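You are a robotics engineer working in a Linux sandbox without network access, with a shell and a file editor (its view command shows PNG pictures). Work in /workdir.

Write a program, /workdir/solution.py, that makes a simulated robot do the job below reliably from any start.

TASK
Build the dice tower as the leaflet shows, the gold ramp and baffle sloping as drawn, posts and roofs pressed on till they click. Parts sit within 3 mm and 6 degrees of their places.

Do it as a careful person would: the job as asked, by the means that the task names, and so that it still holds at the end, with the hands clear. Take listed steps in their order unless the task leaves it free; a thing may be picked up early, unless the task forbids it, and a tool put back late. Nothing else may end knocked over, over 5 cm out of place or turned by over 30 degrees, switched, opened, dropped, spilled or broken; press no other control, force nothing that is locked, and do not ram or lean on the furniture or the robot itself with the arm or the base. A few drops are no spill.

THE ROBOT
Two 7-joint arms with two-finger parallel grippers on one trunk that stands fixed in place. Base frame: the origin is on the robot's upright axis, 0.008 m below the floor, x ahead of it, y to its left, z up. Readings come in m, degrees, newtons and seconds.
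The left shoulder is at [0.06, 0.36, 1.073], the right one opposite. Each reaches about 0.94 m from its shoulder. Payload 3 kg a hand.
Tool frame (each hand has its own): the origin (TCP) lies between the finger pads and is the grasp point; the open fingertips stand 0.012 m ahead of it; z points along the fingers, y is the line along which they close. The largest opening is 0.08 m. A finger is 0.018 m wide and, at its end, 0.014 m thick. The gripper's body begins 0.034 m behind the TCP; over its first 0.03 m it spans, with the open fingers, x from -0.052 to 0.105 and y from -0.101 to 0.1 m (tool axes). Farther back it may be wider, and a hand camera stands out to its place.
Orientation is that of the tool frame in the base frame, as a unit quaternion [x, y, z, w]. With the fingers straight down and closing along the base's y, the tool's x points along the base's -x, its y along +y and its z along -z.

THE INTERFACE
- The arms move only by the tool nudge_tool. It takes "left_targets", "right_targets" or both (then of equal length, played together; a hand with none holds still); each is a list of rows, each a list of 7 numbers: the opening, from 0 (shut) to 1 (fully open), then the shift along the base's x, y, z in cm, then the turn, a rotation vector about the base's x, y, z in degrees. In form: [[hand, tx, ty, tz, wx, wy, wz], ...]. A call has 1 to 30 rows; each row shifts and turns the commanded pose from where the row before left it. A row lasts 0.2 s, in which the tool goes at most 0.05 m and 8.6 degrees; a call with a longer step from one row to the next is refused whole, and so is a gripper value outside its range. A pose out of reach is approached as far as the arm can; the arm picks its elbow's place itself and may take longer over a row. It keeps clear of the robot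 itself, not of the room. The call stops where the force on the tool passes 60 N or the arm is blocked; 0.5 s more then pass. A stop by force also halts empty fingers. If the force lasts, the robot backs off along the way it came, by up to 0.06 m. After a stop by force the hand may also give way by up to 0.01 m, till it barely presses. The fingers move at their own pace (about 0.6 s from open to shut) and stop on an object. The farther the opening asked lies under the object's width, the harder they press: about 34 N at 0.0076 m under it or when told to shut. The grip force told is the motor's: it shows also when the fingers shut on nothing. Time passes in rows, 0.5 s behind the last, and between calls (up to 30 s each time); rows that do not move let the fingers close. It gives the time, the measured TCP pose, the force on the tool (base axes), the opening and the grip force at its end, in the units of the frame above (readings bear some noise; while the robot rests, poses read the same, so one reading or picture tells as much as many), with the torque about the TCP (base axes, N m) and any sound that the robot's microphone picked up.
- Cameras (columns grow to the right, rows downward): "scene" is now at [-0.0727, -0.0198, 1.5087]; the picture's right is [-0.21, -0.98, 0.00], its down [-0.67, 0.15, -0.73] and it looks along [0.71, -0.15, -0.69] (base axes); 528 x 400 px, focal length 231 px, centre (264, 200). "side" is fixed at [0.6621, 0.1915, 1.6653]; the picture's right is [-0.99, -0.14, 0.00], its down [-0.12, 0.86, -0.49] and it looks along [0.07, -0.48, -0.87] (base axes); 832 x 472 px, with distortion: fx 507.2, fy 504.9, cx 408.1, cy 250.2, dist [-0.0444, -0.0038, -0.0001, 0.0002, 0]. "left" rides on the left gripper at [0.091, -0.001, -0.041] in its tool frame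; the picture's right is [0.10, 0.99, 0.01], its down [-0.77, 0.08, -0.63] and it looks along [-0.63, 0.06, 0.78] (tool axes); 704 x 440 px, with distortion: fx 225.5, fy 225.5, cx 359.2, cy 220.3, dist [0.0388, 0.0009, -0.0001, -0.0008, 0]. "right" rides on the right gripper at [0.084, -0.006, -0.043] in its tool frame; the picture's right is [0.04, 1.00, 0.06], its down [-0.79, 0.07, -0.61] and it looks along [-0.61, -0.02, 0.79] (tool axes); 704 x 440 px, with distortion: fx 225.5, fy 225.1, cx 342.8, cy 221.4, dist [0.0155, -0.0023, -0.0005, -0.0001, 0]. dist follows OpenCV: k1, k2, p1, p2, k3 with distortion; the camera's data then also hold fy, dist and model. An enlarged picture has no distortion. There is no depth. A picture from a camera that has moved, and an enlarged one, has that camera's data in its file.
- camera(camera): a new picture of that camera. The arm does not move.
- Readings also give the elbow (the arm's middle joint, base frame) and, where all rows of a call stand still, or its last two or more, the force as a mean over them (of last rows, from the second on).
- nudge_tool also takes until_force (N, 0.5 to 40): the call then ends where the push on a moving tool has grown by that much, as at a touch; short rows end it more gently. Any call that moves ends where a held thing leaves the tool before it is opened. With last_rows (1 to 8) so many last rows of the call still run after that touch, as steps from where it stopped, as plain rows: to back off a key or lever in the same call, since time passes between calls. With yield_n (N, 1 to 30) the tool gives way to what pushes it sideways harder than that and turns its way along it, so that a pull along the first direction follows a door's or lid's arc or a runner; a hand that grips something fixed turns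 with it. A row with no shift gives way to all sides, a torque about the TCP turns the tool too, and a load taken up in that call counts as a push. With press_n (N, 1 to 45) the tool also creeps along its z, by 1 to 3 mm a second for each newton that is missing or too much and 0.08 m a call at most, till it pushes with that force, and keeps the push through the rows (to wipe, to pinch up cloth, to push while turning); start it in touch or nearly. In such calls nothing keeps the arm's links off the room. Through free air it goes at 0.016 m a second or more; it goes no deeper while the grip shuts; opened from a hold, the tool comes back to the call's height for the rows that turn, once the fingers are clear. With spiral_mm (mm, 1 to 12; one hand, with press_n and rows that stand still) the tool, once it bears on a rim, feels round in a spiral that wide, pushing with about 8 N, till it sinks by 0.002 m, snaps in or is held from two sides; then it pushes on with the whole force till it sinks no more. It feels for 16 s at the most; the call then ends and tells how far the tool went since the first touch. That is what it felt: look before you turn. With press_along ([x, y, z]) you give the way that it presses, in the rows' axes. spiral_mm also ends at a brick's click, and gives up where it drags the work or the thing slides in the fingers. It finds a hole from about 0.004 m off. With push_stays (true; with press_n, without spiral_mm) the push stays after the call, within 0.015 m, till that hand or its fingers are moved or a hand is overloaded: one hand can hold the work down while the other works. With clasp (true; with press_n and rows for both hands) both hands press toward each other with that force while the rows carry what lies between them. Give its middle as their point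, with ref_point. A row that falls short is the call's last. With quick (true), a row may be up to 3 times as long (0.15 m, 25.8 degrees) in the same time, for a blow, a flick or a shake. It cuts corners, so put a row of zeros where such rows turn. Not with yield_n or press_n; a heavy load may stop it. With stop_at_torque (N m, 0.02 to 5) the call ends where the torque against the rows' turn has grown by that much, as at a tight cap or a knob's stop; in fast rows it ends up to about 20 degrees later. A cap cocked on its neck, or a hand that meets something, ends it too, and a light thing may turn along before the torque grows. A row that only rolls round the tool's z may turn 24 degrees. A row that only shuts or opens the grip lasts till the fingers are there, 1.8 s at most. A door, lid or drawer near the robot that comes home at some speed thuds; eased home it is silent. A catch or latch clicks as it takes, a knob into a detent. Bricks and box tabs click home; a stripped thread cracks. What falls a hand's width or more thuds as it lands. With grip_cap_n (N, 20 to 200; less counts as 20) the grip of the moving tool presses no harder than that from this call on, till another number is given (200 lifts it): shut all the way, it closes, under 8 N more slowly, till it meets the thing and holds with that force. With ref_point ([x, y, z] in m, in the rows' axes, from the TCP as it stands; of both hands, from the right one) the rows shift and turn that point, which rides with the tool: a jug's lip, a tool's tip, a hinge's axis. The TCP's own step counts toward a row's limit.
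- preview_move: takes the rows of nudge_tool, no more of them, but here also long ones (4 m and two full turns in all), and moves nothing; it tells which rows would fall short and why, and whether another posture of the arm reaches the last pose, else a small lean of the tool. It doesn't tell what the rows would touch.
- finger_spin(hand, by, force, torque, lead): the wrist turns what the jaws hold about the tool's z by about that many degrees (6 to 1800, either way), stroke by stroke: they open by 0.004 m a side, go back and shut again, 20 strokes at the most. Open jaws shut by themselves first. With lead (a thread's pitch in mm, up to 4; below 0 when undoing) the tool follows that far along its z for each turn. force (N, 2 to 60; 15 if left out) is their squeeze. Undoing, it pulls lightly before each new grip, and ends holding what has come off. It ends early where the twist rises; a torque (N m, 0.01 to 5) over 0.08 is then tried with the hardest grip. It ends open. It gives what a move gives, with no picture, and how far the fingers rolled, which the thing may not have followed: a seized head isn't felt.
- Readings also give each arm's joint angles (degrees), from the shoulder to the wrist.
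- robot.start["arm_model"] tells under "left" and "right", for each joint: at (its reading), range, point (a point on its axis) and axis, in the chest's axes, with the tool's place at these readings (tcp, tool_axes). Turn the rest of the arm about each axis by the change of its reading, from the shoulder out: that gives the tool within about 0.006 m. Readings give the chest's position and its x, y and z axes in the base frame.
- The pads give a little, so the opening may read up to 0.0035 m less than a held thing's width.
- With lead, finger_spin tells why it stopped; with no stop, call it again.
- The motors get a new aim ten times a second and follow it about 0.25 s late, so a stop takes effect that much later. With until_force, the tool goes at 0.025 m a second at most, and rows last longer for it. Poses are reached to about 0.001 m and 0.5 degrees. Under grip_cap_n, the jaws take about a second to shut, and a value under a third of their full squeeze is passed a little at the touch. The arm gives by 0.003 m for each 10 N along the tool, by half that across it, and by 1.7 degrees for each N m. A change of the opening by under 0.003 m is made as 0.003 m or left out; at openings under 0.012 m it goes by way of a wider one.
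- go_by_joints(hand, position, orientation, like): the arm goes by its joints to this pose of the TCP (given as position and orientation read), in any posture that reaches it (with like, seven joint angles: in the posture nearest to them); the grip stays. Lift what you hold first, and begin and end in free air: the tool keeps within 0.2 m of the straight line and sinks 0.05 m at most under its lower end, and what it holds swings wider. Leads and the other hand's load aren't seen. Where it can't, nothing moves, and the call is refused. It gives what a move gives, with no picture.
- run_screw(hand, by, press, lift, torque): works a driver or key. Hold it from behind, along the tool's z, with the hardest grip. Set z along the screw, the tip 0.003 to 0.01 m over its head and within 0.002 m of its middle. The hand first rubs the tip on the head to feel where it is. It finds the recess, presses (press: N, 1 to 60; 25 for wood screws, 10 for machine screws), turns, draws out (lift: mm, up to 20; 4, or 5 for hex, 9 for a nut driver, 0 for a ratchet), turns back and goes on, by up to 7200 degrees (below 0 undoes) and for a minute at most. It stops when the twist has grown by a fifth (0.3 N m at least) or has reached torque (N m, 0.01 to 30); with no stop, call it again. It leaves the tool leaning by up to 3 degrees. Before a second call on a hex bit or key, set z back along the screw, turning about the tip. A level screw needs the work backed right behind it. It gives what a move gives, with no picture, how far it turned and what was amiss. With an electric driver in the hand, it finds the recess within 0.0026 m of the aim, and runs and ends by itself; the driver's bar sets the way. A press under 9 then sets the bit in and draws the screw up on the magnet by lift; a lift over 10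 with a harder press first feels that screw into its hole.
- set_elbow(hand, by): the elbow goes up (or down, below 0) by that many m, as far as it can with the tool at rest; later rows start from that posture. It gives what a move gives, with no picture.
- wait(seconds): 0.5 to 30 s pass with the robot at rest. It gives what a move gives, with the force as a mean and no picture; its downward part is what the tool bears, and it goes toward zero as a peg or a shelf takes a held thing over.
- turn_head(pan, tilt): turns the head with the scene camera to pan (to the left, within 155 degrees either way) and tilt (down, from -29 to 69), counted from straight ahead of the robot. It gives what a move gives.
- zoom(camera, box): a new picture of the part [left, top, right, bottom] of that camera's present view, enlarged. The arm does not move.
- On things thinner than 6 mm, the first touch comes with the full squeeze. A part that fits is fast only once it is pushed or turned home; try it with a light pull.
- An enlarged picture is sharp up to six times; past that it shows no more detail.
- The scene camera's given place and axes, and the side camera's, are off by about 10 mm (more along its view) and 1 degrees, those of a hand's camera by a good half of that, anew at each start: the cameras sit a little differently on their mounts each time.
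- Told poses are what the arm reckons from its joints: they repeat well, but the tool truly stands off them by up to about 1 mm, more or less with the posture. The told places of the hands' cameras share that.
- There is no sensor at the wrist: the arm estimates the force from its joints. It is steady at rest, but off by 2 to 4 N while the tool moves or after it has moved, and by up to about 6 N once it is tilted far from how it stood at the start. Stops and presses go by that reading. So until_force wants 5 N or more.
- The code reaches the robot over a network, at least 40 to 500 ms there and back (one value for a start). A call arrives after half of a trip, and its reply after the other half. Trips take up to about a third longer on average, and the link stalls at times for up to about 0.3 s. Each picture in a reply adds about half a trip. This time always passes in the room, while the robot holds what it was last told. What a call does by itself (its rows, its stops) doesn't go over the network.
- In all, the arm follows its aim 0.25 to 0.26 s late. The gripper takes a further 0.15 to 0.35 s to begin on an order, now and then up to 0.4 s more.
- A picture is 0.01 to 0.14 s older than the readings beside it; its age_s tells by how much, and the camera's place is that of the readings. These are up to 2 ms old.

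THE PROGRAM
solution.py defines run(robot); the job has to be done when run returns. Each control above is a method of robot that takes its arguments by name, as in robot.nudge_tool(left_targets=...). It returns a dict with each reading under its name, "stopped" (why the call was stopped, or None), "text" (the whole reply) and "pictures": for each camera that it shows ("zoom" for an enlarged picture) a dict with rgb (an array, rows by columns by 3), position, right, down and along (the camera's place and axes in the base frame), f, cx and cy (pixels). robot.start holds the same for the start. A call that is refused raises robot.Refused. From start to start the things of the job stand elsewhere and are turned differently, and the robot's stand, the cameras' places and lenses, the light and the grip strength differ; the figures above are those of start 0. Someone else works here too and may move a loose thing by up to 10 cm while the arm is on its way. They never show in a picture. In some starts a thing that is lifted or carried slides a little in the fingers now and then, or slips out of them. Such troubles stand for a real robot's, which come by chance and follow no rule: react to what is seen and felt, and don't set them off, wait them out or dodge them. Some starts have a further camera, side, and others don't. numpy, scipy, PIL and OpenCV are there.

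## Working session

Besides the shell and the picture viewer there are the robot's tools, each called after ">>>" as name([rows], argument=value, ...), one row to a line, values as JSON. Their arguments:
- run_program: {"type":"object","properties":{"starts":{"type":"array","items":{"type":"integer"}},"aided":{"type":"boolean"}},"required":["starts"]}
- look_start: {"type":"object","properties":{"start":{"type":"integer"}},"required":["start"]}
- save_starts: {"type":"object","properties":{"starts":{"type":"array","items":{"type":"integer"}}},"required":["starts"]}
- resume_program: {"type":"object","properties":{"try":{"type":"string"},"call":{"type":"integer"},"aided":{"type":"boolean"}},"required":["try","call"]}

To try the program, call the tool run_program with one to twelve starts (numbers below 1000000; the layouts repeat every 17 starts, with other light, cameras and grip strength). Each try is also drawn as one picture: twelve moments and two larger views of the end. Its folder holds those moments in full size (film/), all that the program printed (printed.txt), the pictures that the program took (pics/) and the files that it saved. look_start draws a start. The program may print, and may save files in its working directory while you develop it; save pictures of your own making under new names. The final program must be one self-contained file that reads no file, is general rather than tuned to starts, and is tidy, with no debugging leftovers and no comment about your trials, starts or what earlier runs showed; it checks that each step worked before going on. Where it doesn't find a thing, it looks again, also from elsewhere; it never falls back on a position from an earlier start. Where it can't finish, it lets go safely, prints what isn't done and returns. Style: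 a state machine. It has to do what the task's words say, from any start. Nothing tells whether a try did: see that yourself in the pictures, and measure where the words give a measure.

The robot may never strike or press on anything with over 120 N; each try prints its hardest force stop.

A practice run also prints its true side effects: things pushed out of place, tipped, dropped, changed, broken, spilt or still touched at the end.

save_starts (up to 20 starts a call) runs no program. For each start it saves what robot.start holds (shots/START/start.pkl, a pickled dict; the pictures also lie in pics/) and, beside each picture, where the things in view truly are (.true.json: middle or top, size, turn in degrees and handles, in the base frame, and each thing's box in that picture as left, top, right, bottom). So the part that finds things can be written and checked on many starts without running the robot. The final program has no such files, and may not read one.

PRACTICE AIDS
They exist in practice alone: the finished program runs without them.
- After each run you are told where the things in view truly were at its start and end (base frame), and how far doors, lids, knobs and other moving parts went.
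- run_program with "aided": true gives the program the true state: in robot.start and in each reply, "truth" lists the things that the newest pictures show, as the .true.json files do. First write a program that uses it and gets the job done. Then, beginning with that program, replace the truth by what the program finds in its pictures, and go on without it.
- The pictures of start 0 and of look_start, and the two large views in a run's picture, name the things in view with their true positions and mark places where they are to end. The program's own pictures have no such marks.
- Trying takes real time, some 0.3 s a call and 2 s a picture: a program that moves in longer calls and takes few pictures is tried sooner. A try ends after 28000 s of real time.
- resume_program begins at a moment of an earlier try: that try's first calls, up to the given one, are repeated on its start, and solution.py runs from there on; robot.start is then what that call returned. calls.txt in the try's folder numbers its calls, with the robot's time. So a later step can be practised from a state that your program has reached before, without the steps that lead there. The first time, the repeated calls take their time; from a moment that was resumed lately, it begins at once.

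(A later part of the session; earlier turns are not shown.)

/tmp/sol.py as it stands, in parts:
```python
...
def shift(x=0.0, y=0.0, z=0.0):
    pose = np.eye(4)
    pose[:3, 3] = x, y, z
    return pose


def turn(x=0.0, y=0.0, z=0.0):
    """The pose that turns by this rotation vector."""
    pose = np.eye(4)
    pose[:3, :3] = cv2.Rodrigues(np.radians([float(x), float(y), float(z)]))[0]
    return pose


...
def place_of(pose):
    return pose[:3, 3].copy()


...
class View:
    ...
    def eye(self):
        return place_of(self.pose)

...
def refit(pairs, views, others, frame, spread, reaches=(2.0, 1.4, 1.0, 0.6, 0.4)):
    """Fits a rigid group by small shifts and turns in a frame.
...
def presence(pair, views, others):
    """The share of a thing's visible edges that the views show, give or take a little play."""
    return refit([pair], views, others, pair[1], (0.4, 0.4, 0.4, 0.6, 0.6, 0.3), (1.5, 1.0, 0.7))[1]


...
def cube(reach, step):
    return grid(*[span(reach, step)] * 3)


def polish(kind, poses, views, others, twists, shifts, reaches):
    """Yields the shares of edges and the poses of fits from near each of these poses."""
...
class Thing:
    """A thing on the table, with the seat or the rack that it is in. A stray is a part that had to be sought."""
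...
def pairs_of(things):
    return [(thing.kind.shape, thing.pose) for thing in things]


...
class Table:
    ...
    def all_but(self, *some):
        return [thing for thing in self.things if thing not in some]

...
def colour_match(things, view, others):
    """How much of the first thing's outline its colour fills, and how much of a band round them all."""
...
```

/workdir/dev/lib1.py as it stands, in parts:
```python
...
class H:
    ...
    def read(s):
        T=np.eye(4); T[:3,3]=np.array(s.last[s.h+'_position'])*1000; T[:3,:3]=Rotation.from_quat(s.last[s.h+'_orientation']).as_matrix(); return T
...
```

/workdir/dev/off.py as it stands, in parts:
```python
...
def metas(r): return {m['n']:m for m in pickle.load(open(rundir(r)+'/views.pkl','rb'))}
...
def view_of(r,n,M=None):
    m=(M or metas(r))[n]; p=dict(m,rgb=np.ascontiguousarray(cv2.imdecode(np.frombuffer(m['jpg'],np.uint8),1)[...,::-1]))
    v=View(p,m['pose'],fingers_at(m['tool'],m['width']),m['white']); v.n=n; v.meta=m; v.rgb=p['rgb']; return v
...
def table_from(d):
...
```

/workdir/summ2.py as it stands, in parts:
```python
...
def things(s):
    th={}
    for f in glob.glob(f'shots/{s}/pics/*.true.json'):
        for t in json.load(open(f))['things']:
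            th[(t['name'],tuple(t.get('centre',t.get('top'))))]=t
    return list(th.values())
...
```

View /tmp/v.png

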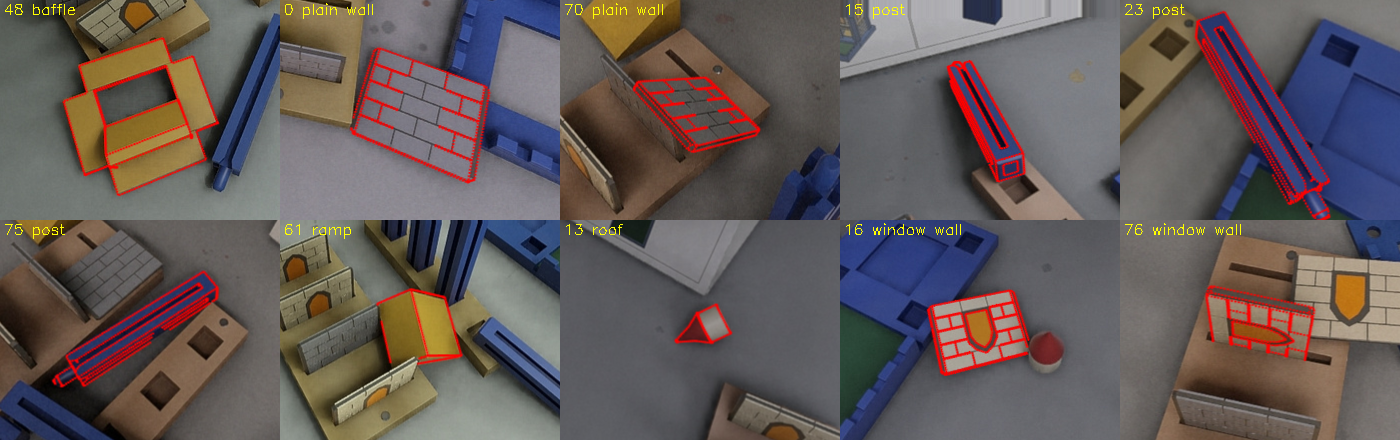

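```bash
cd /workdir && grep -h -B1 'SEEK' runs/020*/log.txt runs/019*/log.txt | grep -o 'likeliest \[([^,]*' | grep -o '0\.[0-9]*\|1\.0' | sort -n | tr '\n' ' '; cat > /tmp/s.py <<'EOF'
exec(open('/workdir/dev/off.py').read())
C=pickle.load(open('/workdir/dev/cases.pkl','rb'))
c=C[31]; M=metas(c['run']); ns=[n for n in M if c['views'][0]<n<=c['views'][1]]; t=table_from(c['table']); x=t.things[c['index']]
V=[view_of(c['run'],n,M) for n in ns]; others=pairs_of(t.all_but(x))
p=shift(838,174,t.level)@turn(z=26)
for vs in (V[:6],V[6:]):
    s,q=max(polish(x.kind,[p],vs,others,[np.eye(4)],cube(4,1),(2,1.4,1,.7,.5)),key=lambda f:f[0])
    print(s,place_of(q),[round(float(colour_match([Thing(x.kind,q)],v,others)[0]),2) for v in vs],[round(refit([(x.kind.shape,q)],[v],others,q,(.01,)*6)[1],2) for v in vs],[round(presence((x.kind.shape,q),[v],others),2) for v in vs],V[-1].meta['side'])
EOF
python3 /tmp/s.py; grep -E 'calib|court ' runs/020_start13/log.txt | cut -c1-220
```

```text
0.47 0.47 0.5 0.52 0.52 0.53 0.55 0.56 0.56 0.58 0.58 0.59 0.6 0.61 0.61 0.63 0.63 0.64 0.64 0.64 0.65 0.65 0.66 0.66 0.67 0.67 0.67 0.68 0.7 0.71 0.71 0.71 0.72 0.72 0.72 0.72 0.72 0.72 0.73 0.73 0.73 0.73 0.74 0.74 0.74 0.74 0.74 0.75 0.75 0.75 0.75 0.76 0.76 0.76 0.77 0.77 0.78 0.78 0.8 0.81 0.81 0.81 0.82 0.82 0.82 0.84 0.84 0.84 0.85 0.85 0.86 0.86 0.86 0.87 0.89 0.9 0.9 0.91 0.8658698539176627 [838.5  173.99 747.99] [0.99, 0.98, 0.99, 0.98, 0.98, 0.98] [0.84, 0.95, 0.97, 0.78, 0.9, 0.76] [0.85, 0.99, 0.95, 0.97, 0.91, 0.87] left
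0.4682080924855491 [838.1  174.24 747.75] [0.99, 0.98, 0.97, 0.98, 0.99, 0.98] [0.45, 0.47, 0.18, 0.61, 0.74, 0.38] [0.84, 0.93, 0.84, 0.95, 0.89, 0.93] left
[  9    9s] calibrated left [ -6.58  -5.54 -10.86] [ 0.12  0.3  -0.36] [1.06 1.05 0.88] f 236.2
[ 18   20s] calibrated right [  3.58  -2.5  -11.81] [-0.02 -0.18 -0.27] [1.02 1.06 0.92] f 189.4
[ 21   31s] court at [ 731.9 -164.5  752.6] yaw -4.7 tilt 0.0 [0.42 0.38]
[ 29   50s] court True [ 726.2 -162.4  761. ] yaw -4.6 tilt 0.0 scale 0.9391 level 745.96 [  3.25  -2.43 -11.85] [ 0.03 -0.02 -0.32] [0.79 0.91 0.91 0.81 0.88 0.88 0.86]
```

```bash
cd /workdir && ls && ls src dev && wc -l src/* && cat dev/build.sh
```

```text
dev
mont.py
pics
runs
shots
solution.py
src
start0
summ.py
summ2.py
v
dev:
ba.pkl
ba.py
build.sh
cases.pkl
court.pkl
court2.pkl
court3.pkl
cshow.py
exp10.py
exp_reach.py
fix_tables.py
hooks.py
lg.sh
lib0.py
lib1.py
lib2.py
m2.py
m3.py
m4.py
m5.py
m6.py
m_court.py
maps.py
meas.py
miss.py
off.py
resume.sh
run_drop.py
run_job.py
run_survey.py
s1.py
show.py
stat.py
sub.py
t_hand.py
t_hough.py
t_rescue.py
t_site.py
tables
tools.py
tr.py

src:
10_geometry.py
20_kit.py
30_vision.py
35_search.py
40_arm.py
50_table.py
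60_scout.py
70_planner.py
80_handling.py
90_job.py
   207 src/10_geometry.py
   187 src/20_kit.py
   265 src/30_vision.py
    98 src/35_search.py
   176 src/40_arm.py
   136 src/50_table.py
   435 src/60_scout.py
   332 src/70_planner.py
   233 src/80_handling.py
   133 src/90_job.py
  2202 total
#!/bin/bash
# usage: build.sh runfile  (dev build)   |  build.sh final
cd /workdir
export OMP_NUM_THREADS=1 OPENBLAS_NUM_THREADS=1
if [ "$1" = final ]; then cat src/[0-9]*.py > /tmp/sol.py; else cat src/[0-9]*.py dev/hooks.py "$@" > /tmp/sol.py; fi
mkdir -p /tmp/t && cd /tmp/t && python3 -c "
import time; t=time.time()
exec(open('/tmp/sol.py').read()); Kit(.96); print('import ok', round(time.time()-t,1))" && cp /tmp/sol.py /workdir/solution.py
```

```bash
cd /workdir && cat src/00* src/10_geometry* src/20_kit* 2>/dev/null
```

```text
import contextlib
import copy
import functools
import itertools
from dataclasses import dataclass, replace

import cv2
import numpy as np
from scipy import ndimage
from scipy.spatial import ConvexHull
from scipy.spatial.transform import Rotation

# Lengths are in millimetres and angles in degrees. A pose is a 4 x 4 matrix.


# ---------------------------------------------------------------- geometry

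UP = np.array([0.0, 0.0, 1.0])


def shift(x=0.0, y=0.0, z=0.0):
    pose = np.eye(4)
    pose[:3, 3] = x, y, z
    return pose


def turn(x=0.0, y=0.0, z=0.0):
    """The pose that turns by this rotation vector."""
    pose = np.eye(4)
    pose[:3, :3] = cv2.Rodrigues(np.radians([float(x), float(y), float(z)]))[0]
    return pose


def moved(values):
    """The pose of three shifts and a rotation vector."""
    return shift(*values[:3]) @ turn(*values[3:6])


def about(point, change):
    """The change made about this point rather than the origin."""
    return shift(*point) @ change @ shift(*-point)


def swell(factor):
    return np.diag([factor, factor, factor, 1.0])


def inverse(pose):
    return np.linalg.inv(pose)


def frame_of(origin, x, y):
    pose = np.zeros(np.shape(origin)[:-1] + (4, 4))
    pose[..., :3, :] = np.stack([x, y, np.cross(x, y), origin], -1)
    pose[..., 3, 3] = 1
    return pose


def carry(pose, points):
    """The points as a pose carries them, or as each of a stack of poses does."""
    offset = pose[:3, 3] if pose.ndim == 2 else pose[..., None, :3, 3]
    return np.asarray(points, float) @ np.swapaxes(pose[..., :3, :3], -1, -2) + offset


def place_of(pose):
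    return pose[:3, 3].copy()


def yaw_of(pose):
    return float(np.degrees(np.arctan2(pose[1, 0], pose[0, 0])))


def tilt_of(pose):
    return float(np.degrees(np.arccos(np.clip(pose[2, 2], -1, 1))))


def turn_between(a, b):
    """The rotation vector, in base axes, that takes pose a to pose b."""
    return Rotation.from_matrix(b[:3, :3] @ a[:3, :3].T).as_rotvec(degrees=True)


def length(vectors):
    return np.linalg.norm(vectors, axis=-1)


def dot(a, b):
    return (a * b).sum(-1)


def unit(vectors):
    return vectors / np.maximum(length(vectors), 1e-12)[..., None]


def wrap(angle, period=360.0):
    return (angle + period / 2) % period - period / 2


def box(x0, x1, y0, y1, z0, z1):
    return np.array(list(itertools.product((x0, x1), (y0, y1), (z0, z1))), float)


def ring(radius, z, x=0.0, y=0.0, sides=24):
    angles = np.arange(sides) * 2 * np.pi / sides
    return np.c_[x + radius * np.cos(angles), y + radius * np.sin(angles), np.full(sides, z)]


def prism(profile, y0, y1):
    return np.array([(x, y, z) for x, z in profile for y in (y0, y1)], float)


def hull(*corners):
    return np.vstack(corners)


def four_ways(solids):
    return [carry(turn(z=90 * k), solid) for k in range(4) for solid in solids]


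def outline(corners, closed=True):
    corners = np.asarray(corners, float)
    return list(zip(corners, np.roll(corners, -1, axis=0)))[:None if closed else -1]


def rectangle(x0, x1, y0, y1):
    return np.array([(x0, y0, 0), (x1, y0, 0), (x1, y1, 0), (x0, y1, 0)], float)


def span(reach, step):
    return np.arange(-(reach // step), reach // step + 1) * float(step)


def grid(*axes):
    return np.stack(np.meshgrid(*axes, indexing='ij'), -1).reshape(-1, len(axes)).astype(float)


def surface(solids, spacing):
    """Points all over the faces of convex solids."""
    points = []
    for solid in solids:
        for a, b, c in solid[ConvexHull(solid).simplices]:
            steps = np.linspace(0, 1, 2 + int(2 * max(length(b - a), length(c - a)) / spacing))
            shares = grid(steps, steps)
            points.append(a + shares[shares.sum(1) < 1.001] @ [b - a, c - a])
    points = np.vstack(points)
    return np.vstack([points[np.unique(np.round(points / spacing), axis=0, return_index=True)[1]], *solids])


class Shape:
    """A union of convex solids, with points along the edges that a camera can see."""

    def __init__(self, solids, marks=(), scale=1.0, spacing=1.5):
        self.solids = [np.asarray(solid, float) * scale for solid in solids]
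        self.corners = np.vstack(self.solids)
        self.middle = (self.corners.min(0) + self.corners.max(0)) / 2
        self.radius = length(self.corners - self.middle).max()
        meshes = [ConvexHull(solid) for solid in self.solids]
        self.planes = [np.unique(mesh.equations.round(6), axis=0) for mesh in meshes]
        rows = []
        for mesh in meshes:
            for face, neighbours in enumerate(mesh.neighbors):
                for corner, other in enumerate(neighbours):
                    one, two = mesh.equations[face, :3], mesh.equations[other, :3]
                    if other > face and one @ two < 0.9999:
                        a, b = mesh.points[np.delete(mesh.simplices[face], corner)]
                        rows += self._along(a, b, one, two, spacing)
        rows = np.array(rows)
        filled = self._filled_around(rows[:, 0], rows[:, 1], rows[:, 2])
        smooth = (rows[:, 2] * rows[:, 3]).sum(1) > 0.94
        real = np.where(smooth, filled < 0.56, (abs(filled - 0.5) > 0.04) & (filled < 0.9))
        rows, smooth, filled = rows[real], smooth[real], filled[real]
        drawn = [row for a, b in marks
                 for row in self._along(a * scale, b * scale, np.zeros(3), np.zeros(3), spacing)]
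        rows = np.concatenate([rows, np.reshape(drawn, (-1, 4, 3))])
        self.points, self.tangents, self.face_a, self.face_b = rows.transpose(1, 0, 2)
        self.smooth = np.r_[smooth, np.zeros(len(drawn), bool)]
        self.hollow = np.r_[filled > 0.56, np.zeros(len(drawn), bool)]
        self.drawn = np.arange(len(rows)) >= len(smooth)

    @staticmethod
    def _along(a, b, face_a, face_b, spacing):
        count = max(1, int(round(length(b - a) / spacing)))
        return [(a + (b - a) * (k + 0.5) / count, unit(b - a), face_a, face_b) for k in range(count)]

    def _filled_around(self, points, tangents, normals):
        """The share of a small circle round each edge point that lies in the shape."""
        angles = (np.arange(36) + 0.5)[:, None, None] * np.pi / 18
        circle = points + 0.1 * (np.cos(angles) * normals + np.sin(angles) * np.cross(tangents, normals))
        return (self.distance(circle.reshape(-1, 3)) < 0).reshape(36, -1).mean(0)

    def distance(self, points):
        """How far each point is outside the shape at least; below zero inside."""
        return np.min([(points @ planes[:, :3].T + planes[:, 3]).max(1) for planes in self.planes], axis=0)

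    def hides(self, points, eye, grow):
        """Which points the shape, grown by so much, hides from the eye."""
        hidden = np.zeros(len(points), bool)
        rays = unit(points - eye)
        reach = length(points - eye)
        near = np.flatnonzero(length(np.cross(rays, self.middle - eye)) < self.radius + 2 * abs(grow))
        for planes in self.planes if len(near) else ():
            rate = rays[near] @ planes[:, :3].T
            rate[abs(rate) < 1e-9] = 1e-9
            meet = (grow - planes[:, 3] - planes[:, :3] @ eye) / rate
            enter = np.where(rate < 0, meet, 0).max(1)
            leave = np.where(rate > 0, meet, np.inf).min(1)
            hidden[near] |= (enter < leave) & (enter < reach[near] - 0.2)
        return hidden


# ----------------------------------------------------------------- the kit

DOWN = turn(y=180)
PAD_MIDDLE = 3.0
PLINTH = 16.0
CORNER = 38.0
SLOTS = (-66.0, -22.0, 22.0, 66.0)
SLOT_FLOOR = 4.0
SIDELONG = [lean for lean in span(145, 5) if abs(lean) > 30]


@dataclass(eq=False)
class Grip:
    """The tool's pose in a part's frame, the width there, and how much less this grip is liked.

    In a shallow grip the fingertips stand on what the part lies on.
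    """
    pose: np.ndarray
    width: float
    cost: float
    shallow: bool = False

    @property
    def opening(self):
        return max(self.width + 9, 15.0)


class Kind:
    """A sort of part.

    Its turns leave it looking the same. It is gripped by its holds, and when
    it has fallen by its rescues too. Its rests are how it can be let go on the
    table, upright first, and relay is what such a stop costs. By its tops a
    fingertip can draw it along while it stands.
    """

    def __init__(self, name, colour, scale, solids, marks=(), turns=1, holds=(), rescues=(), tips=((0, 0),), pale=(),
                 tops=(), relay=12.0):
        self.name, self.colour, self.scale, self.relay = name, colour, scale, relay
        self.tops = [(np.multiply(point, scale), cost) for point, cost in tops]
        self.shape = Shape([*solids, *pale], marks, scale)
        self.painted = Shape(solids, (), scale) if pale else self.shape
        self.turns = [turn(z=360 * k / turns) for k in range(turns)]
        self.grips = [grip for hold in holds for grip in self._grips(*hold)]
        self.usual = len(self.grips)
        self.grips += [grip for hold in rescues for grip in self._grips(*hold)
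                       if BODY.distance(carry(inverse(grip.pose), self.shape.points[::5])).min() > 4]
        self.costs = np.array([grip.cost for grip in self.grips])
        self.tools = np.array([[twist @ grip.pose for twist in self.turns] for grip in self.grips])
        self.rests = [self.lying(turn(*tip)) for tip in tips]

    def _grips(self, point, headings, leans, width, cost, shallow=False):
        for heading, lean in itertools.product(headings, leans):
            pose = shift(*np.multiply(point, self.scale)) @ turn(z=heading) @ turn(y=-lean) @ DOWN @ shift(z=-PAD_MIDDLE)
            if shallow:
                side = np.sign(lean)
                beyond = (side * carry(pose, PAD.corners)[:, 0]).max() - (side * self.shape.corners[:, 0]).max()
                pose = shift(-side * (beyond + 0.5)) @ pose
            yield Grip(pose, width * self.scale, cost, shallow)

    def lying(self, attitude):
        """The pose in this attitude with the middle over the origin and the lowest corner at its height."""
        x, y, _ = carry(attitude, self.shape.middle)
        return shift(-x, -y, -carry(attitude, self.shape.corners)[:, 2].min()) @ attitude


@dataclass(eq=False)
class Seat:
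    """A part's place in the courtyard's frame.

    Ledges are the heights over that place at which a badly aimed part lands.
    From as high as slide the part is guided, and gets home by itself.
    """
    kind: Kind
    pose: np.ndarray
    ledges: tuple
    slide: float
    clicks: bool


class Kit:
    """The parts at the size that this kit has, and the leaflet's steps."""

    def __init__(self, scale):
        self.scale = scale
        self.courtyard = self._courtyard()
        self.ramp, self.baffle = self._ramp(), self._baffle()
        self.post, self.crown, self.roof = self._post(), self._crown(), self._roof()
        self.gate, self.plain, self.window = map(self._wall, ('gate wall', 'plain wall', 'window wall'))
        self.post_rack = Kind('post rack', 'warm', scale, [box(-93, 93, -18, 18, 0, 15)], turns=2)
        self.wall_rack = Kind('wall rack', 'warm', scale, [box(-88, 88, -42, 42, 0, 15)], turns=2)
        self.leaflet = self._leaflet()
        sides = range(4)
        self.steps = [
            self._seats(self.ramp, (0, 0, -3), [0], [3]),
            self._seats(self.post, (CORNER, CORNER, -10), sides, [10], clicks=True),
            self._seats(self.gate, (-CORNER, 0, 0), [0], [119, 105], slide=90),
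            self._seats(self.plain, (-CORNER, 0, 0), [1, 2, 3], [119, 105], slide=90),
            self._seats(self.baffle, (0, 0, 50), [0], [69, 55], slide=8),
            self._seats(self.window, (-CORNER, 0, 54), sides, [65, 51], slide=36),
            self._seats(self.crown, (0, 0, 105), [0], [14]),
            self._seats(self.roof, (CORNER, CORNER, 110), sides, [9], clicks=True)]
        self.parts = [step[0].kind for step in self.steps]

    def _seats(self, kind, place, sides, ledges, slide=0, clicks=False):
        return [Seat(kind, turn(z=90 * side) @ shift(*np.multiply(place, self.scale)),
                     tuple(np.multiply(ledges, self.scale)), slide * self.scale, clicks) for side in sides]

    def _courtyard(self):
        """Its origin is the tower's middle on the plinth, with the lawn toward -x."""
        solids = [box(-56, 56, -56, 56, -14, 0), box(-146, -56, -56, 56, -14, -10), box(-146, -140, -56, 56, -14, 10)]
        solids += [box(-146, -140, y, y + 12, 10, 14) for y in range(-56, 45, 20)]
        for y in (-56, 50):
            solids.append(box(-146, -58, y, y + 6, -14, 10))
            solids += [box(x, x + 12, y, y + 6, 10, 14) for x in range(-130, -69, 20)]
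        hollows = [rectangle(-27.5, 27.5, -25.5, 25.5)] + four_ways([rectangle(28.7, 47.3, 28.7, 47.3)])
        holds = [((x, y, 4), (0, 180), (-15, 0, 15), 6, cost) for x, cost in ((-72, 0), (-114, 2)) for y in (-53, 53)]
        holds.append(((-143, 0, 4), (90, 270), (-15, 0, 15), 6, 4))
        return Kind('courtyard', 'green', self.scale, solids, sum(map(outline, hollows), []), holds=holds)

    @staticmethod
    def _leaflet():
        """A tent card with its foot at the origin, cut in slices so that a height map follows its slope."""
        slope = carry(turn(y=30), [0, 0, 1])[::2]
        steps = np.linspace(0, 296, 21)
        solids = [prism([low * slope, high * slope, (high * slope[0], 0), (low * slope[0], 0)], -205, 205)
                  for low, high in zip(steps, steps[1:])]
        lines = [((0, -196, z), (0, 196, z)) for z in (9.5, 94, 180, 265)]
        lines += [((0, y, 94), (0, y, 265)) for y in span(196, 98)]
        return Kind('leaflet', 'blue', 1.0, solids, carry(turn(y=30), lines))

    def _ramp(self):
        wedge = prism([(-27, 0), (-27, 4.5), (17, 32), (27, 32), (27, 0)], -25, 25)
        holds = [((x, 0, z), (0, 180), span(48, 8), 50, cost)
                 for x, z, cost in ((12, 18, 0), (17, 28, 1.5), (0, 17, 2), (-10, 15, 6))]
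        tops = [((22, 0, 32), 0), ((20, -17, 32), 5), ((20, 17, 32), 5)]
        rescues = [((x, y, z), (heading, heading + 180), span(175, 7), width, cost) for x, y, z, heading, width, cost in (
            (12, 0, 16, 0, 50, 1), (0, 0, 10, 0, 50, 2), (0, -12, 4, 90, 54, 5), (0, 12, 4, 90, 54, 5))]
        return Kind('ramp', 'warm', self.scale, [wedge], holds=holds, rescues=rescues, tops=tops,
                    tips=((0, 0), (0, 25), (0, -25), (25, 0), (-25, 0), (0, 90)))

    def _baffle(self):
        solids = [box(-43, -24, -28.2, 28.2, 0, 4), box(24, 43, -28.2, 28.2, 0, 4),
                  box(-24, 24, 24, 43, 0, 4), box(-24, 24, -43, -24, 0, 4),
                  prism([(-27, 0), (-27, 30), (-20, 30), (-1, 5), (-1, 0)], -24, 24)]
        holds = [((-13, 0, z), (0, 180), span(40, 5), 48, cost) for z, cost in ((17, 0), (23, 1))]
        return Kind('baffle', 'warm', self.scale, solids, holds=holds, tops=[((34, 0, 4), 0), ((-23.5, 0, 30), 2)])

    def _post(self):
        solids = four_ways([hull(box(2.45, 9, 2.45, 9, 10, 111), box(4.3, 9, 4.3, 9, 115, 115))])
        solids += [box(-9, 9, -9, 9, 0.7, 10), box(-4.7, 4.7, -4.7, 4.7, 0, 115),
                   hull(ring(4, 115), ring(4, 126), ring(2.6, 129))]
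        rescues = [((0, 0, z), (0,), SIDELONG, 18, 1, True) for z in (102, 80, 55, 20)]
        return Kind('post', 'blue', self.scale, solids, turns=4, holds=[((0, 0, 102), (0,), span(50, 5), 18, 0)],
                    rescues=rescues, tips=((0, 0), (0, 90)))

    def _wall(self, name):
        gate = name == 'gate wall'
        jamb = hull(box(-2.1, 2.1, 20, 30.6, 0, 50), box(-1.7, 1.7, 33, 33, 2, 48))
        solids = [box(-2.1, 2.1, -20, 20, 40 if gate else 0, 50), jamb, jamb * [1, -1, 1]]
        lines = [((20 if gate else 11, z), (30.2, z)) for z in grid([10, 20, 30, 40], [-0.3, 0.3]).sum(1)]
        lines += [((30.2, 0), (30.2, 50)), ((20, 10), (20, 20)), ((20, 30), (20, 40)), ((10, 40), (10, 50))]
        if name == 'window wall':
            lines += outline([(0, 11.5), (8, 11.5), (8, 29), (5, 35), (0, 39)], closed=False)
            lines += outline([(10.7, 10), (10.7, 33), (6.5, 39), (0, 43)], closed=False)
        joints = [np.c_[[x, x], line] * [1, side, 1] for line in lines for x in (-2.1, 2.1) for side in (-1, 1)]
        holds = [((0, 0, 43), (90,), span(20, 10), 4, 0), ((0, 0, 44), (0,), span(50, 5), 66, 1)]
        rescues = [((0, 0, z), (0,), leans, 66, cost, shallow) for z in (44, 32, 20, 8)
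                   for leans, cost, shallow in ((span(170, 10), 2, False), (SIDELONG, 4, True))]
        return Kind(name, None, self.scale, solids, joints, turns=2, holds=holds, rescues=rescues,
                    tips=((0, 0), (0, 90)), relay=40.0)

    def _crown(self):
        side = [box(27, 52, -52, 52, 0, 5), box(46, 52, -22, 22, 5, 14)]
        side += [box(46, 52, y, y + 10, 14, 19) for y in (-22, -5, 12)]
        holes = sum(map(outline, four_ways([ring(4.7, 5, CORNER, CORNER)])), [])
        return Kind('crown', 'blue', self.scale, four_ways(side), holes, turns=4,
                    holds=[((49, 0, 17), (90, 270), span(20, 10), 6, 0)],
                    tops=[(point, 0) for point in four_ways([(33, 0, 5)])])

    def _roof(self):
        solids = [hull(ring(12.55, 16), ring(6, 26.6)), hull(ring(6, 26.6), ring(0.8, 40))]
        return Kind('roof', 'red', self.scale, solids, turns=24, holds=[((0, 0, 15), (0,), span(36, 12), 24.5, 0)],
                    rescues=[((0, 0, 13), (0,), span(175, 5), 24.5, 2)], tips=((0, 0), (0, 15), (0, 30), (0, 117)),
                    pale=[hull(ring(12.1, 0), ring(12.1, 16))])
```

```bash
cd /workdir && cat src/90_job*
```

```text
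# ------------------------------------------------------- the state machine

MOST_TROUBLES, MOST_MOVES = 30, 120


class Job:
    """Each state is a method that does its work and returns the next state."""

    def __init__(self, robot):
        self.crew = Crew(robot)
        self.failures = Trouble, robot.Refused
        self.path, self.in_the_way, self.troubles = [], [], []
        self.handling, self.moves = None, 0

    @property
    def table(self):
        return self.crew.table

    @property
    def planner(self):
        return Planner(self.crew.arms, self.table)

    def run(self):
        state = self.survey
        while state:
            state = self.advance(state)

    def advance(self, state):
        try:
            return state()
        except self.failures as trouble:
            self.troubles.append((state, str(trouble)))
            stuck = [failed for failed, _ in self.troubles[-3:]] in ([self.recover] * 3, [self.survey] * 3)
            if stuck or len(self.troubles) > MOST_TROUBLES:
                return self.give_up
            return self.survey if state == self.survey else self.recover

    def survey(self):
        self.crew.survey()
        return self.choose_site

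    def choose_site(self):
        """Plans to slide the courtyard to where the arms can bring every part."""
        sites = Sites(self.planner)
        self.path = sites.best_path()
        self.in_the_way = sites.in_the_way(self.path)
        return self.plan

    def plan(self):
        self.handling = None
        if not self.table.open_seats():
            return self.finish
        if self.in_the_way:
            lane = [(point, 80) for pose in self.path for point in carry(pose, grid([-90, -45, 0], [0], [0]))]
            proposals = [self.planner.route(self.in_the_way.pop(), keep_free=lane)]
        elif len(self.path) > 1:
            return self.slide
        else:
            proposals = self.planner.proposals()
        move = next((move for move in proposals if move.arm), None)
        self.moves += 1
        if move is None or self.moves > MOST_MOVES:
            raise Trouble(f'the hands find no way to fit the {self.table.open_seats()[0].kind.name}')
        self.handling = Handling(self.crew, move)
        return self.take if move.grip.width else self.drag

    def slide(self):
        move, count = self.planner.tow(self.path)
        if move.arm:
            self.handling = Handling(self.crew, move)
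            self.handling.slide(self.path[:count + 1])
        self.path = self.path[count:] if move.arm else []
        return self.plan

    def drag(self):
        self.handling.drag()
        return self.plan

    def take(self):
        self.handling.take()
        return self.fit if self.handling.move.seat else self.set_down

    def set_down(self):
        """Leaves the part on the table; if it wasn't upright, it has to be seen how it came to rest."""
        self.handling.set_down()
        return self.plan if tilt_of(self.handling.goal) < 1 else self.recover

    def fit(self):
        self.handling.insert()
        self.handling.let_go()
        return self.check

    def check(self):
        """A click tells that a part is home; the others are looked at."""
        move = self.handling.move
        self.table.put_in(move.thing, move.seat)
        if not (move.seat.clicks or self.crew.sees_seated(move.arm, move.thing)):
            move.thing.seat = None
            raise Trouble(f'the {move.thing.kind.name} does not show in its seat')
        return self.plan

    def recover(self):
        """Frees the hand, and finds out anew where everything is."""
        handling = self.handling
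        if handling:
            handling.withdraw()
        self.crew.roll_call(handling and handling.thing)
        seat = handling and self.table.seat_under(handling.thing)
        if seat and (handling.arm.clicked or not seat.clicks):
            self.table.put_in(handling.thing, seat)
        return self.choose_site

    def give_up(self):
        if self.handling:
            with contextlib.suppress(*self.failures):
                self.handling.withdraw()
        state, reason = self.troubles[-1]
        left = ['every part'] if state == self.survey else [
            thing.kind.name for kind in self.table.kit.parts for thing in self.table.loose(kind)]
        print(f'The tower is not finished: {reason}. Not fitted: {", ".join(left)}.')
        return self.finish

    def finish(self):
        for arm in self.crew.arms:
            with contextlib.suppress(*self.failures):
                self.crew.park(arm)
        return None


def run(robot):
    Job(robot).run()
```

```bash
cd /workdir && cat src/30_vision* src/35_search*
```

```text
# ------------------------------------------------------------------ vision

SLANTS = 12
# For each colour: its hue, how far the hue may be off, and its least saturation.
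COLOURS = {'red': (2, 16, 0.45), 'warm': (42, 28, 0.2), 'green': (135, 45, 0.2), 'blue': (222, 28, 0.25)}


class View:
    """An enlarged picture, with the camera's pose and the (shape, pose) pairs that ride before it."""

    def __init__(self, picture, pose, blockers=(), white=1.0):
        self.pose, self.blockers, self.white = pose, list(blockers), white
        self.focal = float(picture['f'])
        self.centre = np.array([picture['cx'], picture['cy']]) - 0.5
        self.image = cv2.GaussianBlur(np.asarray(picture['rgb'], np.float32), (0, 0), 0.9)
        self.size = np.array(self.image.shape[1::-1])
        dx = cv2.Sobel(self.image, cv2.CV_32F, 1, 0) / 8
        dy = cv2.Sobel(self.image, cv2.CV_32F, 0, 1) / 8
        steepness = np.sqrt((dx * dx + dy * dy).sum(2))
        unclipped = self.image.max(2) < 250
        self.faintest = max(1.5, 3.0 * float(np.median(steepness[unclipped]))) if unclipped.any() else 1.5
        self.gaps = self._gaps_to_edges(dx, dy)

    def _gaps_to_edges(self, dx, dy):
        """For each slant, the distance in quarter pixels to the nearest edge of about that slant."""
        edges = cv2.Canny((dx * 64).astype(np.int16), (dy * 64).astype(np.int16),
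                          50 * self.faintest, 100 * self.faintest, L2gradient=True) > 0
        across = 0.5 * np.arctan2(2 * (dx * dy).sum(2), (dx * dx - dy * dy).sum(2)) * SLANTS / np.pi
        gaps = []
        for slant in range(SLANTS):
            alike = edges & (abs(wrap(across - slant, SLANTS)) < 1)
            gap = cv2.distanceTransform((~alike).astype(np.uint8), cv2.DIST_L2, 3)
            gaps.append((np.minimum(gap, 63) * 4).astype(np.uint8))
        return np.array(gaps)

    @property
    def eye(self):
        return place_of(self.pose)

    def flatten(self, points):
        """Pixels of points that are given in the camera's frame."""
        return self.centre + self.focal * points[..., :2] / np.maximum(points[..., 2:], 1.0)

    def project(self, points):
        return self.flatten(carry(inverse(self.pose), points))

    def shows(self, pixels, margin=3):
        return ((pixels >= margin) & (pixels <= self.size - 1 - margin)).all(-1)

    def on_level(self, pixels, z):
        """Where the rays through these pixels meet the level z."""
        flat = (np.asarray(pixels, float) - self.centre) / self.focal
        rays = np.concatenate([flat, np.ones_like(flat[..., :1])], -1) @ self.pose[:3, :3].T
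        return self.eye + rays * (z - self.eye[2]) / np.minimum(rays[..., 2:], -1e-3)

    def sample(self, pixels, image=None):
        grid = np.asarray(pixels, np.float32).reshape(len(pixels), -1, 2)
        image = self.image if image is None else image
        values = cv2.remap(image, grid, None, cv2.INTER_LINEAR, borderMode=cv2.BORDER_REPLICATE)
        return values.reshape(np.shape(pixels)[:-1] + image.shape[2:])

    def coloured(self, colour):
        middle, width, least = COLOURS[colour]
        hue, saturation, value = cv2.split(cv2.cvtColor(self.image / np.float32(self.white), cv2.COLOR_RGB2HSV))
        mask = (abs(wrap(hue - middle)) < width) & (saturation > least) & (value > 20)
        return cv2.morphologyEx(mask.astype(np.uint8), cv2.MORPH_OPEN, np.ones((3, 3))) > 0

    def stencil(self, colour):
        """This view with nothing but the outlines of a colour in it."""
        cx, cy = self.centre + 0.5
        picture = {'f': self.focal, 'cx': cx, 'cy': cy, 'rgb': 100 * np.dstack([self.coloured(colour)] * 3)}
        return View(picture, self.pose, self.blockers)

    def covered(self, pairs, grow=0):
        """The pixels that these (shape, pose) pairs cover, widened by so many."""
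        mask = np.zeros(self.image.shape[:2], np.uint8)
        for shape, pose in pairs:
            for solid in shape.solids:
                seen = carry(inverse(self.pose) @ pose, solid)
                if seen[:, 2].min() > 10:
                    cv2.fillConvexPoly(mask, cv2.convexHull(self.flatten(seen).round().astype(np.int32)), 1)
        return cv2.dilate(mask, np.ones((2 * int(grow) + 1,) * 2)) > 0

    def per_mm(self, point):
        return self.focal / max(carry(inverse(self.pose), point)[2], 20.0)

    def closeness(self, to_camera, points, tangents, tolerance):
        """For a stack of poses, how well the edge points fall on edges, from 0 to 1."""
        pixels, normals = pixels_and_normals(self, to_camera, points, tangents)
        slant = np.round(np.arctan2(normals[..., 1], normals[..., 0]) * SLANTS / np.pi).astype(int) % SLANTS
        cell = np.clip(pixels.round().astype(int), 0, self.size - 1)
        gap = self.gaps[slant, cell[..., 1], cell[..., 0]] / 4
        return (np.maximum(1 - gap / tolerance, 0) * self.shows(pixels)).mean(-1)

    def without(self, pairs):
        """This view with no edges where these (shape, pose) pairs account for them."""
        known = np.zeros(self.image.shape[:2], np.uint8)
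        points, tangents = edges_of(pairs, self, most=50000)
        strokes = self.project(points[:, None] + tangents[:, None] * [[-0.8], [0.8]])
        cv2.polylines(known, strokes.round().astype(np.int32), False, 255, 3)
        twin = copy.copy(self)
        twin.gaps = np.maximum(self.gaps, known)
        return twin

    def gaps_to_any(self):
        return self.gaps.min(0)

    def closeness_of_any(self, points, tolerance):
        """How well each point falls on an edge of whatever slant."""
        pixels = self.project(points)
        cell = np.clip(pixels.round().astype(int), 0, self.size - 1)
        return np.maximum(1 - self.gaps_to_any[cell[:, 1], cell[:, 0]] / 4 / tolerance, 0) * self.shows(pixels)

    def edges_near(self, pixels, normals, reach):
        """The offset along each normal to the likeliest edge, and whether there is one."""
        steps = np.arange(-np.ceil(reach) - 2, np.ceil(reach) + 2.5)
        line = pixels[:, None] + steps[:, None] * normals[:, None]
        aside = normals[:, None, ::-1] * [-1.5, 1.5]
        profile = (self.sample(line - aside) + self.sample(line) + self.sample(line + aside)) / 3
        slope = length(profile[:, 2:] - profile[:, :-2]) / 2
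        before, peak, after = slope[:, :-2], slope[:, 1:-1], slope[:, 2:]
        offsets = steps[2:-2] + 0.5 * (before - after) / np.minimum(before - 2 * peak + after, -1e-6)
        likely = (peak >= before) & (peak > after) & (peak > self.faintest) & (abs(offsets) <= reach)
        merit = np.where(likely, peak / (peak + 4 * self.faintest) * np.exp(-(offsets / reach) ** 2), 0)
        rows, best = np.arange(len(pixels)), merit.argmax(1)
        found = merit[rows, best] > 0
        return np.where(found, offsets[rows, best], 0), found


def visible_edges(shape, pose, view, others=()):
    """The indices of the edge points that the view shows, with other (shape, pose) pairs about."""
    eye = carry(inverse(pose), view.eye)
    sight = unit(eye - shape.points)
    a, b = (sight * shape.face_a).sum(1), (sight * shape.face_b).sum(1)
    facing = np.where(shape.smooth, a * b < 0, np.maximum(a, b) > 0.05) | shape.drawn
    chosen = np.flatnonzero(facing & view.shows(view.project(carry(pose, shape.points))))
    chosen = chosen[~shape.hides(shape.points[chosen], eye, -0.1)]
    for other, other_pose in [*others, *view.blockers]:
        back = inverse(other_pose)
        chosen = chosen[~other.hides(carry(back @ pose, shape.points[chosen]), carry(back, view.eye), 0.4)]
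    return chosen


def edges_of(pairs, view, others=(), most=700):
    """Points and tangents of the visible edges of several (shape, pose) pairs, in the base frame."""
    points, tangents = [], []
    for k, (shape, pose) in enumerate(pairs):
        chosen = visible_edges(shape, pose, view, [*pairs[:k], *pairs[k + 1:], *others])
        points.append(carry(pose, shape.points[chosen]))
        tangents.append(shape.tangents[chosen] @ pose[:3, :3].T)
    points, tangents = np.vstack(points), np.vstack(tangents)
    some = np.linspace(0, len(points) - 1, min(len(points), most)).astype(int)
    return points[some], tangents[some]


def pixels_and_normals(view, to_camera, points, tangents):
    """Where edge points appear, and the edges' normals there; to_camera may be a stack of poses."""
    pixels = view.flatten(carry(to_camera, points))
    along = unit(view.flatten(carry(to_camera, points + 0.2 * tangents)) - pixels)
    return pixels, along[..., ::-1] * [-1, 1]


def adjust(sightings, spread, reaches):
    """Least squares on edges. A sighting is (view, points, tangents, to_camera(values)).

    The values start at zero and are held to it by their spread. Returns them,
    and for each sighting which of its points lie on an edge in the end.
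    """
    spread = np.asarray(spread, float)
    free = np.flatnonzero(spread > 0)
    values = np.zeros(len(spread))
    for reach in reaches:
        slopes, errors, weights, matched = [], [], [], []
        for view, points, tangents, to_camera in sightings:
            now = to_camera(values)
            pixels, normals = pixels_and_normals(view, now, points, tangents)
            per_mm = view.focal / max(carry(now, points)[:, 2].mean(), 20.0)
            span = max(2.0, reach * per_mm)
            offsets, found = view.edges_near(pixels, normals, span)
            moved = [view.flatten(carry(to_camera(values + 0.01 * np.eye(len(values))[k]), points)) for k in free]
            slopes.append(np.array([((m - pixels) * normals).sum(1) * 100 for m in moved]).T / span)
            errors.append(offsets / span)
            weights.append(found)
            matched.append(found & (abs(offsets) < max(1.2, 0.3 * per_mm)))
        slopes, errors, found = np.vstack(slopes), np.concatenate(errors), np.concatenate(weights)
        step = np.zeros(len(free))
        for width in (0.8, 0.5, 0.35, 0.3):
            weight = 4.0 * found / (1 + ((errors - slopes @ step) / width) ** 2) ** 2
            step = np.linalg.solve((slopes.T * weight) @ slopes + np.diag(spread[free] ** -2.0),
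                                   (slopes.T * weight) @ errors - values[free] / spread[free] ** 2)
        values[free] += step
    return values, matched


def all_moved(change, pairs):
    return [(shape, change @ pose) for shape, pose in pairs]


def refit(pairs, views, others, frame, spread, reaches=(2.0, 1.4, 1.0, 0.6, 0.4)):
    """Fits a rigid group by small shifts and turns in a frame.

    Returns the change of its poses and the share of its edges that was found.
    """
    def change(values):
        return frame @ moved(values) @ inverse(frame)

    sightings = [(view, *edges_of(pairs, view, others), lambda values, view=view: inverse(view.pose) @ change(values))
                 for view in views]
    sightings = [sighting for sighting in sightings if len(sighting[1]) >= 12]
    if not sightings:
        return np.eye(4), 0.0
    values, matched = adjust(sightings, spread, reaches)
    return change(values), float(np.concatenate(matched).mean())


def presence(pair, views, others):
    """The share of a thing's visible edges that the views show, give or take a little play."""
    return refit([pair], views, others, pair[1], (0.4, 0.4, 0.4, 0.6, 0.6, 0.3), (1.5, 1.0, 0.7))[1]


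def least_presence(pairs, views, others):
    return min(presence(pair, views, [*pairs[:k], *pairs[k + 1:], *others]) for k, pair in enumerate(pairs))


def sweep(pairs, views, others, pivot, twists, shifts, tolerance, keep):
    """Tries a group at each twist about the pivot with each shift; returns the best distinct changes."""
    found, drawn_at = [], None
    for twist in twists:
        turned = about(pivot, twist)
        if drawn_at is None or length(turn_between(drawn_at, turned)) > 17:
            drawn_at = turned
            seen = [(view, *edges_of(all_moved(turned, pairs), view, others, 120)) for view in views]
        stack = np.repeat([turned], len(shifts), 0)
        stack[:, :3, 3] += shifts
        scores = np.zeros(len(shifts))
        for view, points, tangents in seen:
            if len(points) >= 12:
                scores += view.closeness(inverse(view.pose) @ stack @ inverse(drawn_at), points, tangents,
                                         max(2.0, tolerance * view.per_mm(pivot)))
        found += [(scores[k], stack[k]) for k in np.argsort(-scores)[:12]]
    return distinct(found, pivot, 2 * tolerance, keep)


def distinct(scored, pivot, apart, keep):
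    """The best of some (score, pose) pairs that carry the points round a pivot to places so far apart."""
    best = []
    probe = pivot + 25 * np.vstack([np.eye(3), -np.eye(3)])
    for _, pose in sorted(scored, key=lambda entry: -entry[0]):
        if all(length(carry(pose, probe) - carry(other, probe)).max() > apart for other in best):
            best.append(pose)
        if len(best) == keep:
            break
    return best


def fits(pairs, views, others, frame, spread, guesses, reaches=(3.0, 2.0, 1.4, 1.0, 0.6, 0.4)):
    """Refits a group from each guessed change; returns the changes with their shares of edges, the best first."""
    results = []
    for guess in guesses:
        change, share = refit(all_moved(guess, pairs), views, others, guess @ frame, spread, reaches)
        results.append((change @ guess, share))
    return sorted(results, key=lambda result: -result[1])


# ------------------------------------------------- searching in three dimensions

CELL = 3.0
HIGHEST_REST = 60.0


def even_directions(count):
    """Unit vectors spread evenly over the sphere, the upper half first."""
    z = 1 - (2 * np.arange(count) + 1) / count
    angles = np.arange(count) * np.pi * (3 - np.sqrt(5))
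    return np.c_[np.sqrt(1 - z * z) * np.cos(angles), np.sqrt(1 - z * z) * np.sin(angles), z]


COURSES = even_directions(200)[:100]


def attitudes(kind, play=7.0):
    """Turns that cover every way in which a kind can lie, so close that its corners move by about play."""
    spins = int(np.ceil(2 * np.pi * length(kind.shape.corners[:, :2]).max() / play / len(kind.turns)))
    for up in even_directions(int(4 * np.pi * (kind.shape.radius / play) ** 2)):
        x = unit(np.cross(up, [0, 0, 1]))
        for spin in range(spins):
            yield frame_of(np.zeros(3), x, np.cross(up, x)) @ turn(z=360 * spin / spins / len(kind.turns))


def edges_in_space(views, floor, others):
    """The points over a floor, off the other things, at which most views see an edge, and how well for each course."""
    def agreement(scores):
        return np.sort(scores, axis=0)[-max(3, round(0.65 * len(views))):].mean(0)

    views = [view.without(others) for view in views]
    layers = (floor + [0, 0, height] for height in np.arange(2, 140, CELL / 2))
    points = np.vstack([layer[agreement([view.closeness_of_any(layer, 2) for view in views]) > 0.6] for layer in layers])
    for shape, pose in others:
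        near = np.flatnonzero(length(points - carry(pose, shape.middle)) < shape.radius + 2)
        points = np.delete(points, near[shape.distance(carry(inverse(pose), points[near])) < 1.8], axis=0)
    scores = np.vstack([
        agreement([view.closeness(inverse(view.pose), some[:, None, None], COURSES[:, None], 2) for view in views])
        for some in np.array_split(points, 1 + len(points) // 2000)])
    sure = scores.max(1, initial=0) > 0.55
    return points[sure], scores[sure]


def votes(kind, points, scores, level):
    """For each attitude of a kind, the most of its upper edges that fall on edges in space, and in which pose."""
    shape = kind.shape
    origin = np.r_[points[:, :2].min(0) - shape.radius, level] - 3 * CELL
    cells = ((points - origin) / CELL).round().astype(int)
    size = np.r_[(cells.max(0) + cells.min(0))[:2] + 1, int((HIGHEST_REST + 2 * shape.radius) / CELL) + 50]
    strides = np.array([1, size[0], size[0] * size[1]])
    volume = np.zeros((len(COURSES), size.prod()), np.uint8)
    point, course = np.nonzero(scores > 0.5)
    for step in grid(*[span(1, 1)] * 3).astype(int):
        nearness = np.clip(1.5 - length(origin + CELL * (cells + step) - points) / 4, 0, 1)
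        merit = nearness[point] * np.minimum(14 * (scores[point, course] - 0.4), 5)
        np.maximum.at(volume, (course, (cells[point] + step) @ strides), merit.round().astype(np.uint8))
    for attitude in attitudes(kind):
        upper = np.flatnonzero((np.maximum(shape.face_a @ attitude[2, :3], shape.face_b @ attitude[2, :3]) > -0.15)
                               & ~shape.hollow & ~shape.smooth & ~shape.drawn)
        some = upper[np.linspace(0, len(upper) - 1, 50).astype(int)]
        offsets = (carry(attitude, shape.points[some] - shape.middle) / CELL).round().astype(int) @ strides
        first = round(3 - carry(attitude, shape.corners - shape.middle)[:, 2].min() / CELL) * strides[2]
        tally = np.zeros(int(HIGHEST_REST / CELL) * strides[2], np.uint8)
        for course, offset in zip(abs(carry(attitude, shape.tangents[some]) @ COURSES.T).argmax(1), first + offsets):
            tally += volume[course, offset:offset + len(tally)]
        middle = origin + CELL * np.array(np.unravel_index(first + tally.argmax(), size, order='F'))
        yield int(tally.max()), shift(*middle) @ attitude @ shift(*-shape.middle)


def cube(reach, step):
    return grid(*[span(reach, step)] * 3)


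def polish(kind, poses, views, others, twists, shifts, reaches):
    """Yields the shares of edges and the poses of fits from near each of these poses."""
    for pose in poses:
        pairs, middle = [(kind.shape, pose)], carry(pose, kind.shape.middle)
        guesses = sweep(pairs, views, others, middle, twists, shifts, 1.2, 3)
        for change, share in fits(pairs, views, others, shift(*middle), (4, 4, 4, 6, 6, 6), guesses, reaches):
            yield share, change @ pose


def has_room(shape, pose, others, level):
    """Whether a shape can be in this pose without sinking into the table or into another."""
    core = carry(pose, (shape.points[::4] + shape.middle) / 2)
    return (carry(pose, shape.corners)[:, 2].min() > level - 3
            and all((other.distance(carry(inverse(at), core)) < 0.3).mean() < 0.25 for other, at in others))


def settled(shape, pose, level):
    """The pose laid flat on the table if it nearly is so, else as it is."""
    axis = pose[:3, abs(pose[2, :3]).argmax()]
    tip = np.degrees(np.cross(axis * np.sign(axis[2]), UP))
    flat = about(carry(pose, shape.middle), turn(*tip)) @ pose
    gap = carry(flat, shape.corners)[:, 2].min() - level
    return shift(z=-gap) @ flat if length(tip) < 250 / shape.radius and abs(gap) < 1.5 else pose
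```

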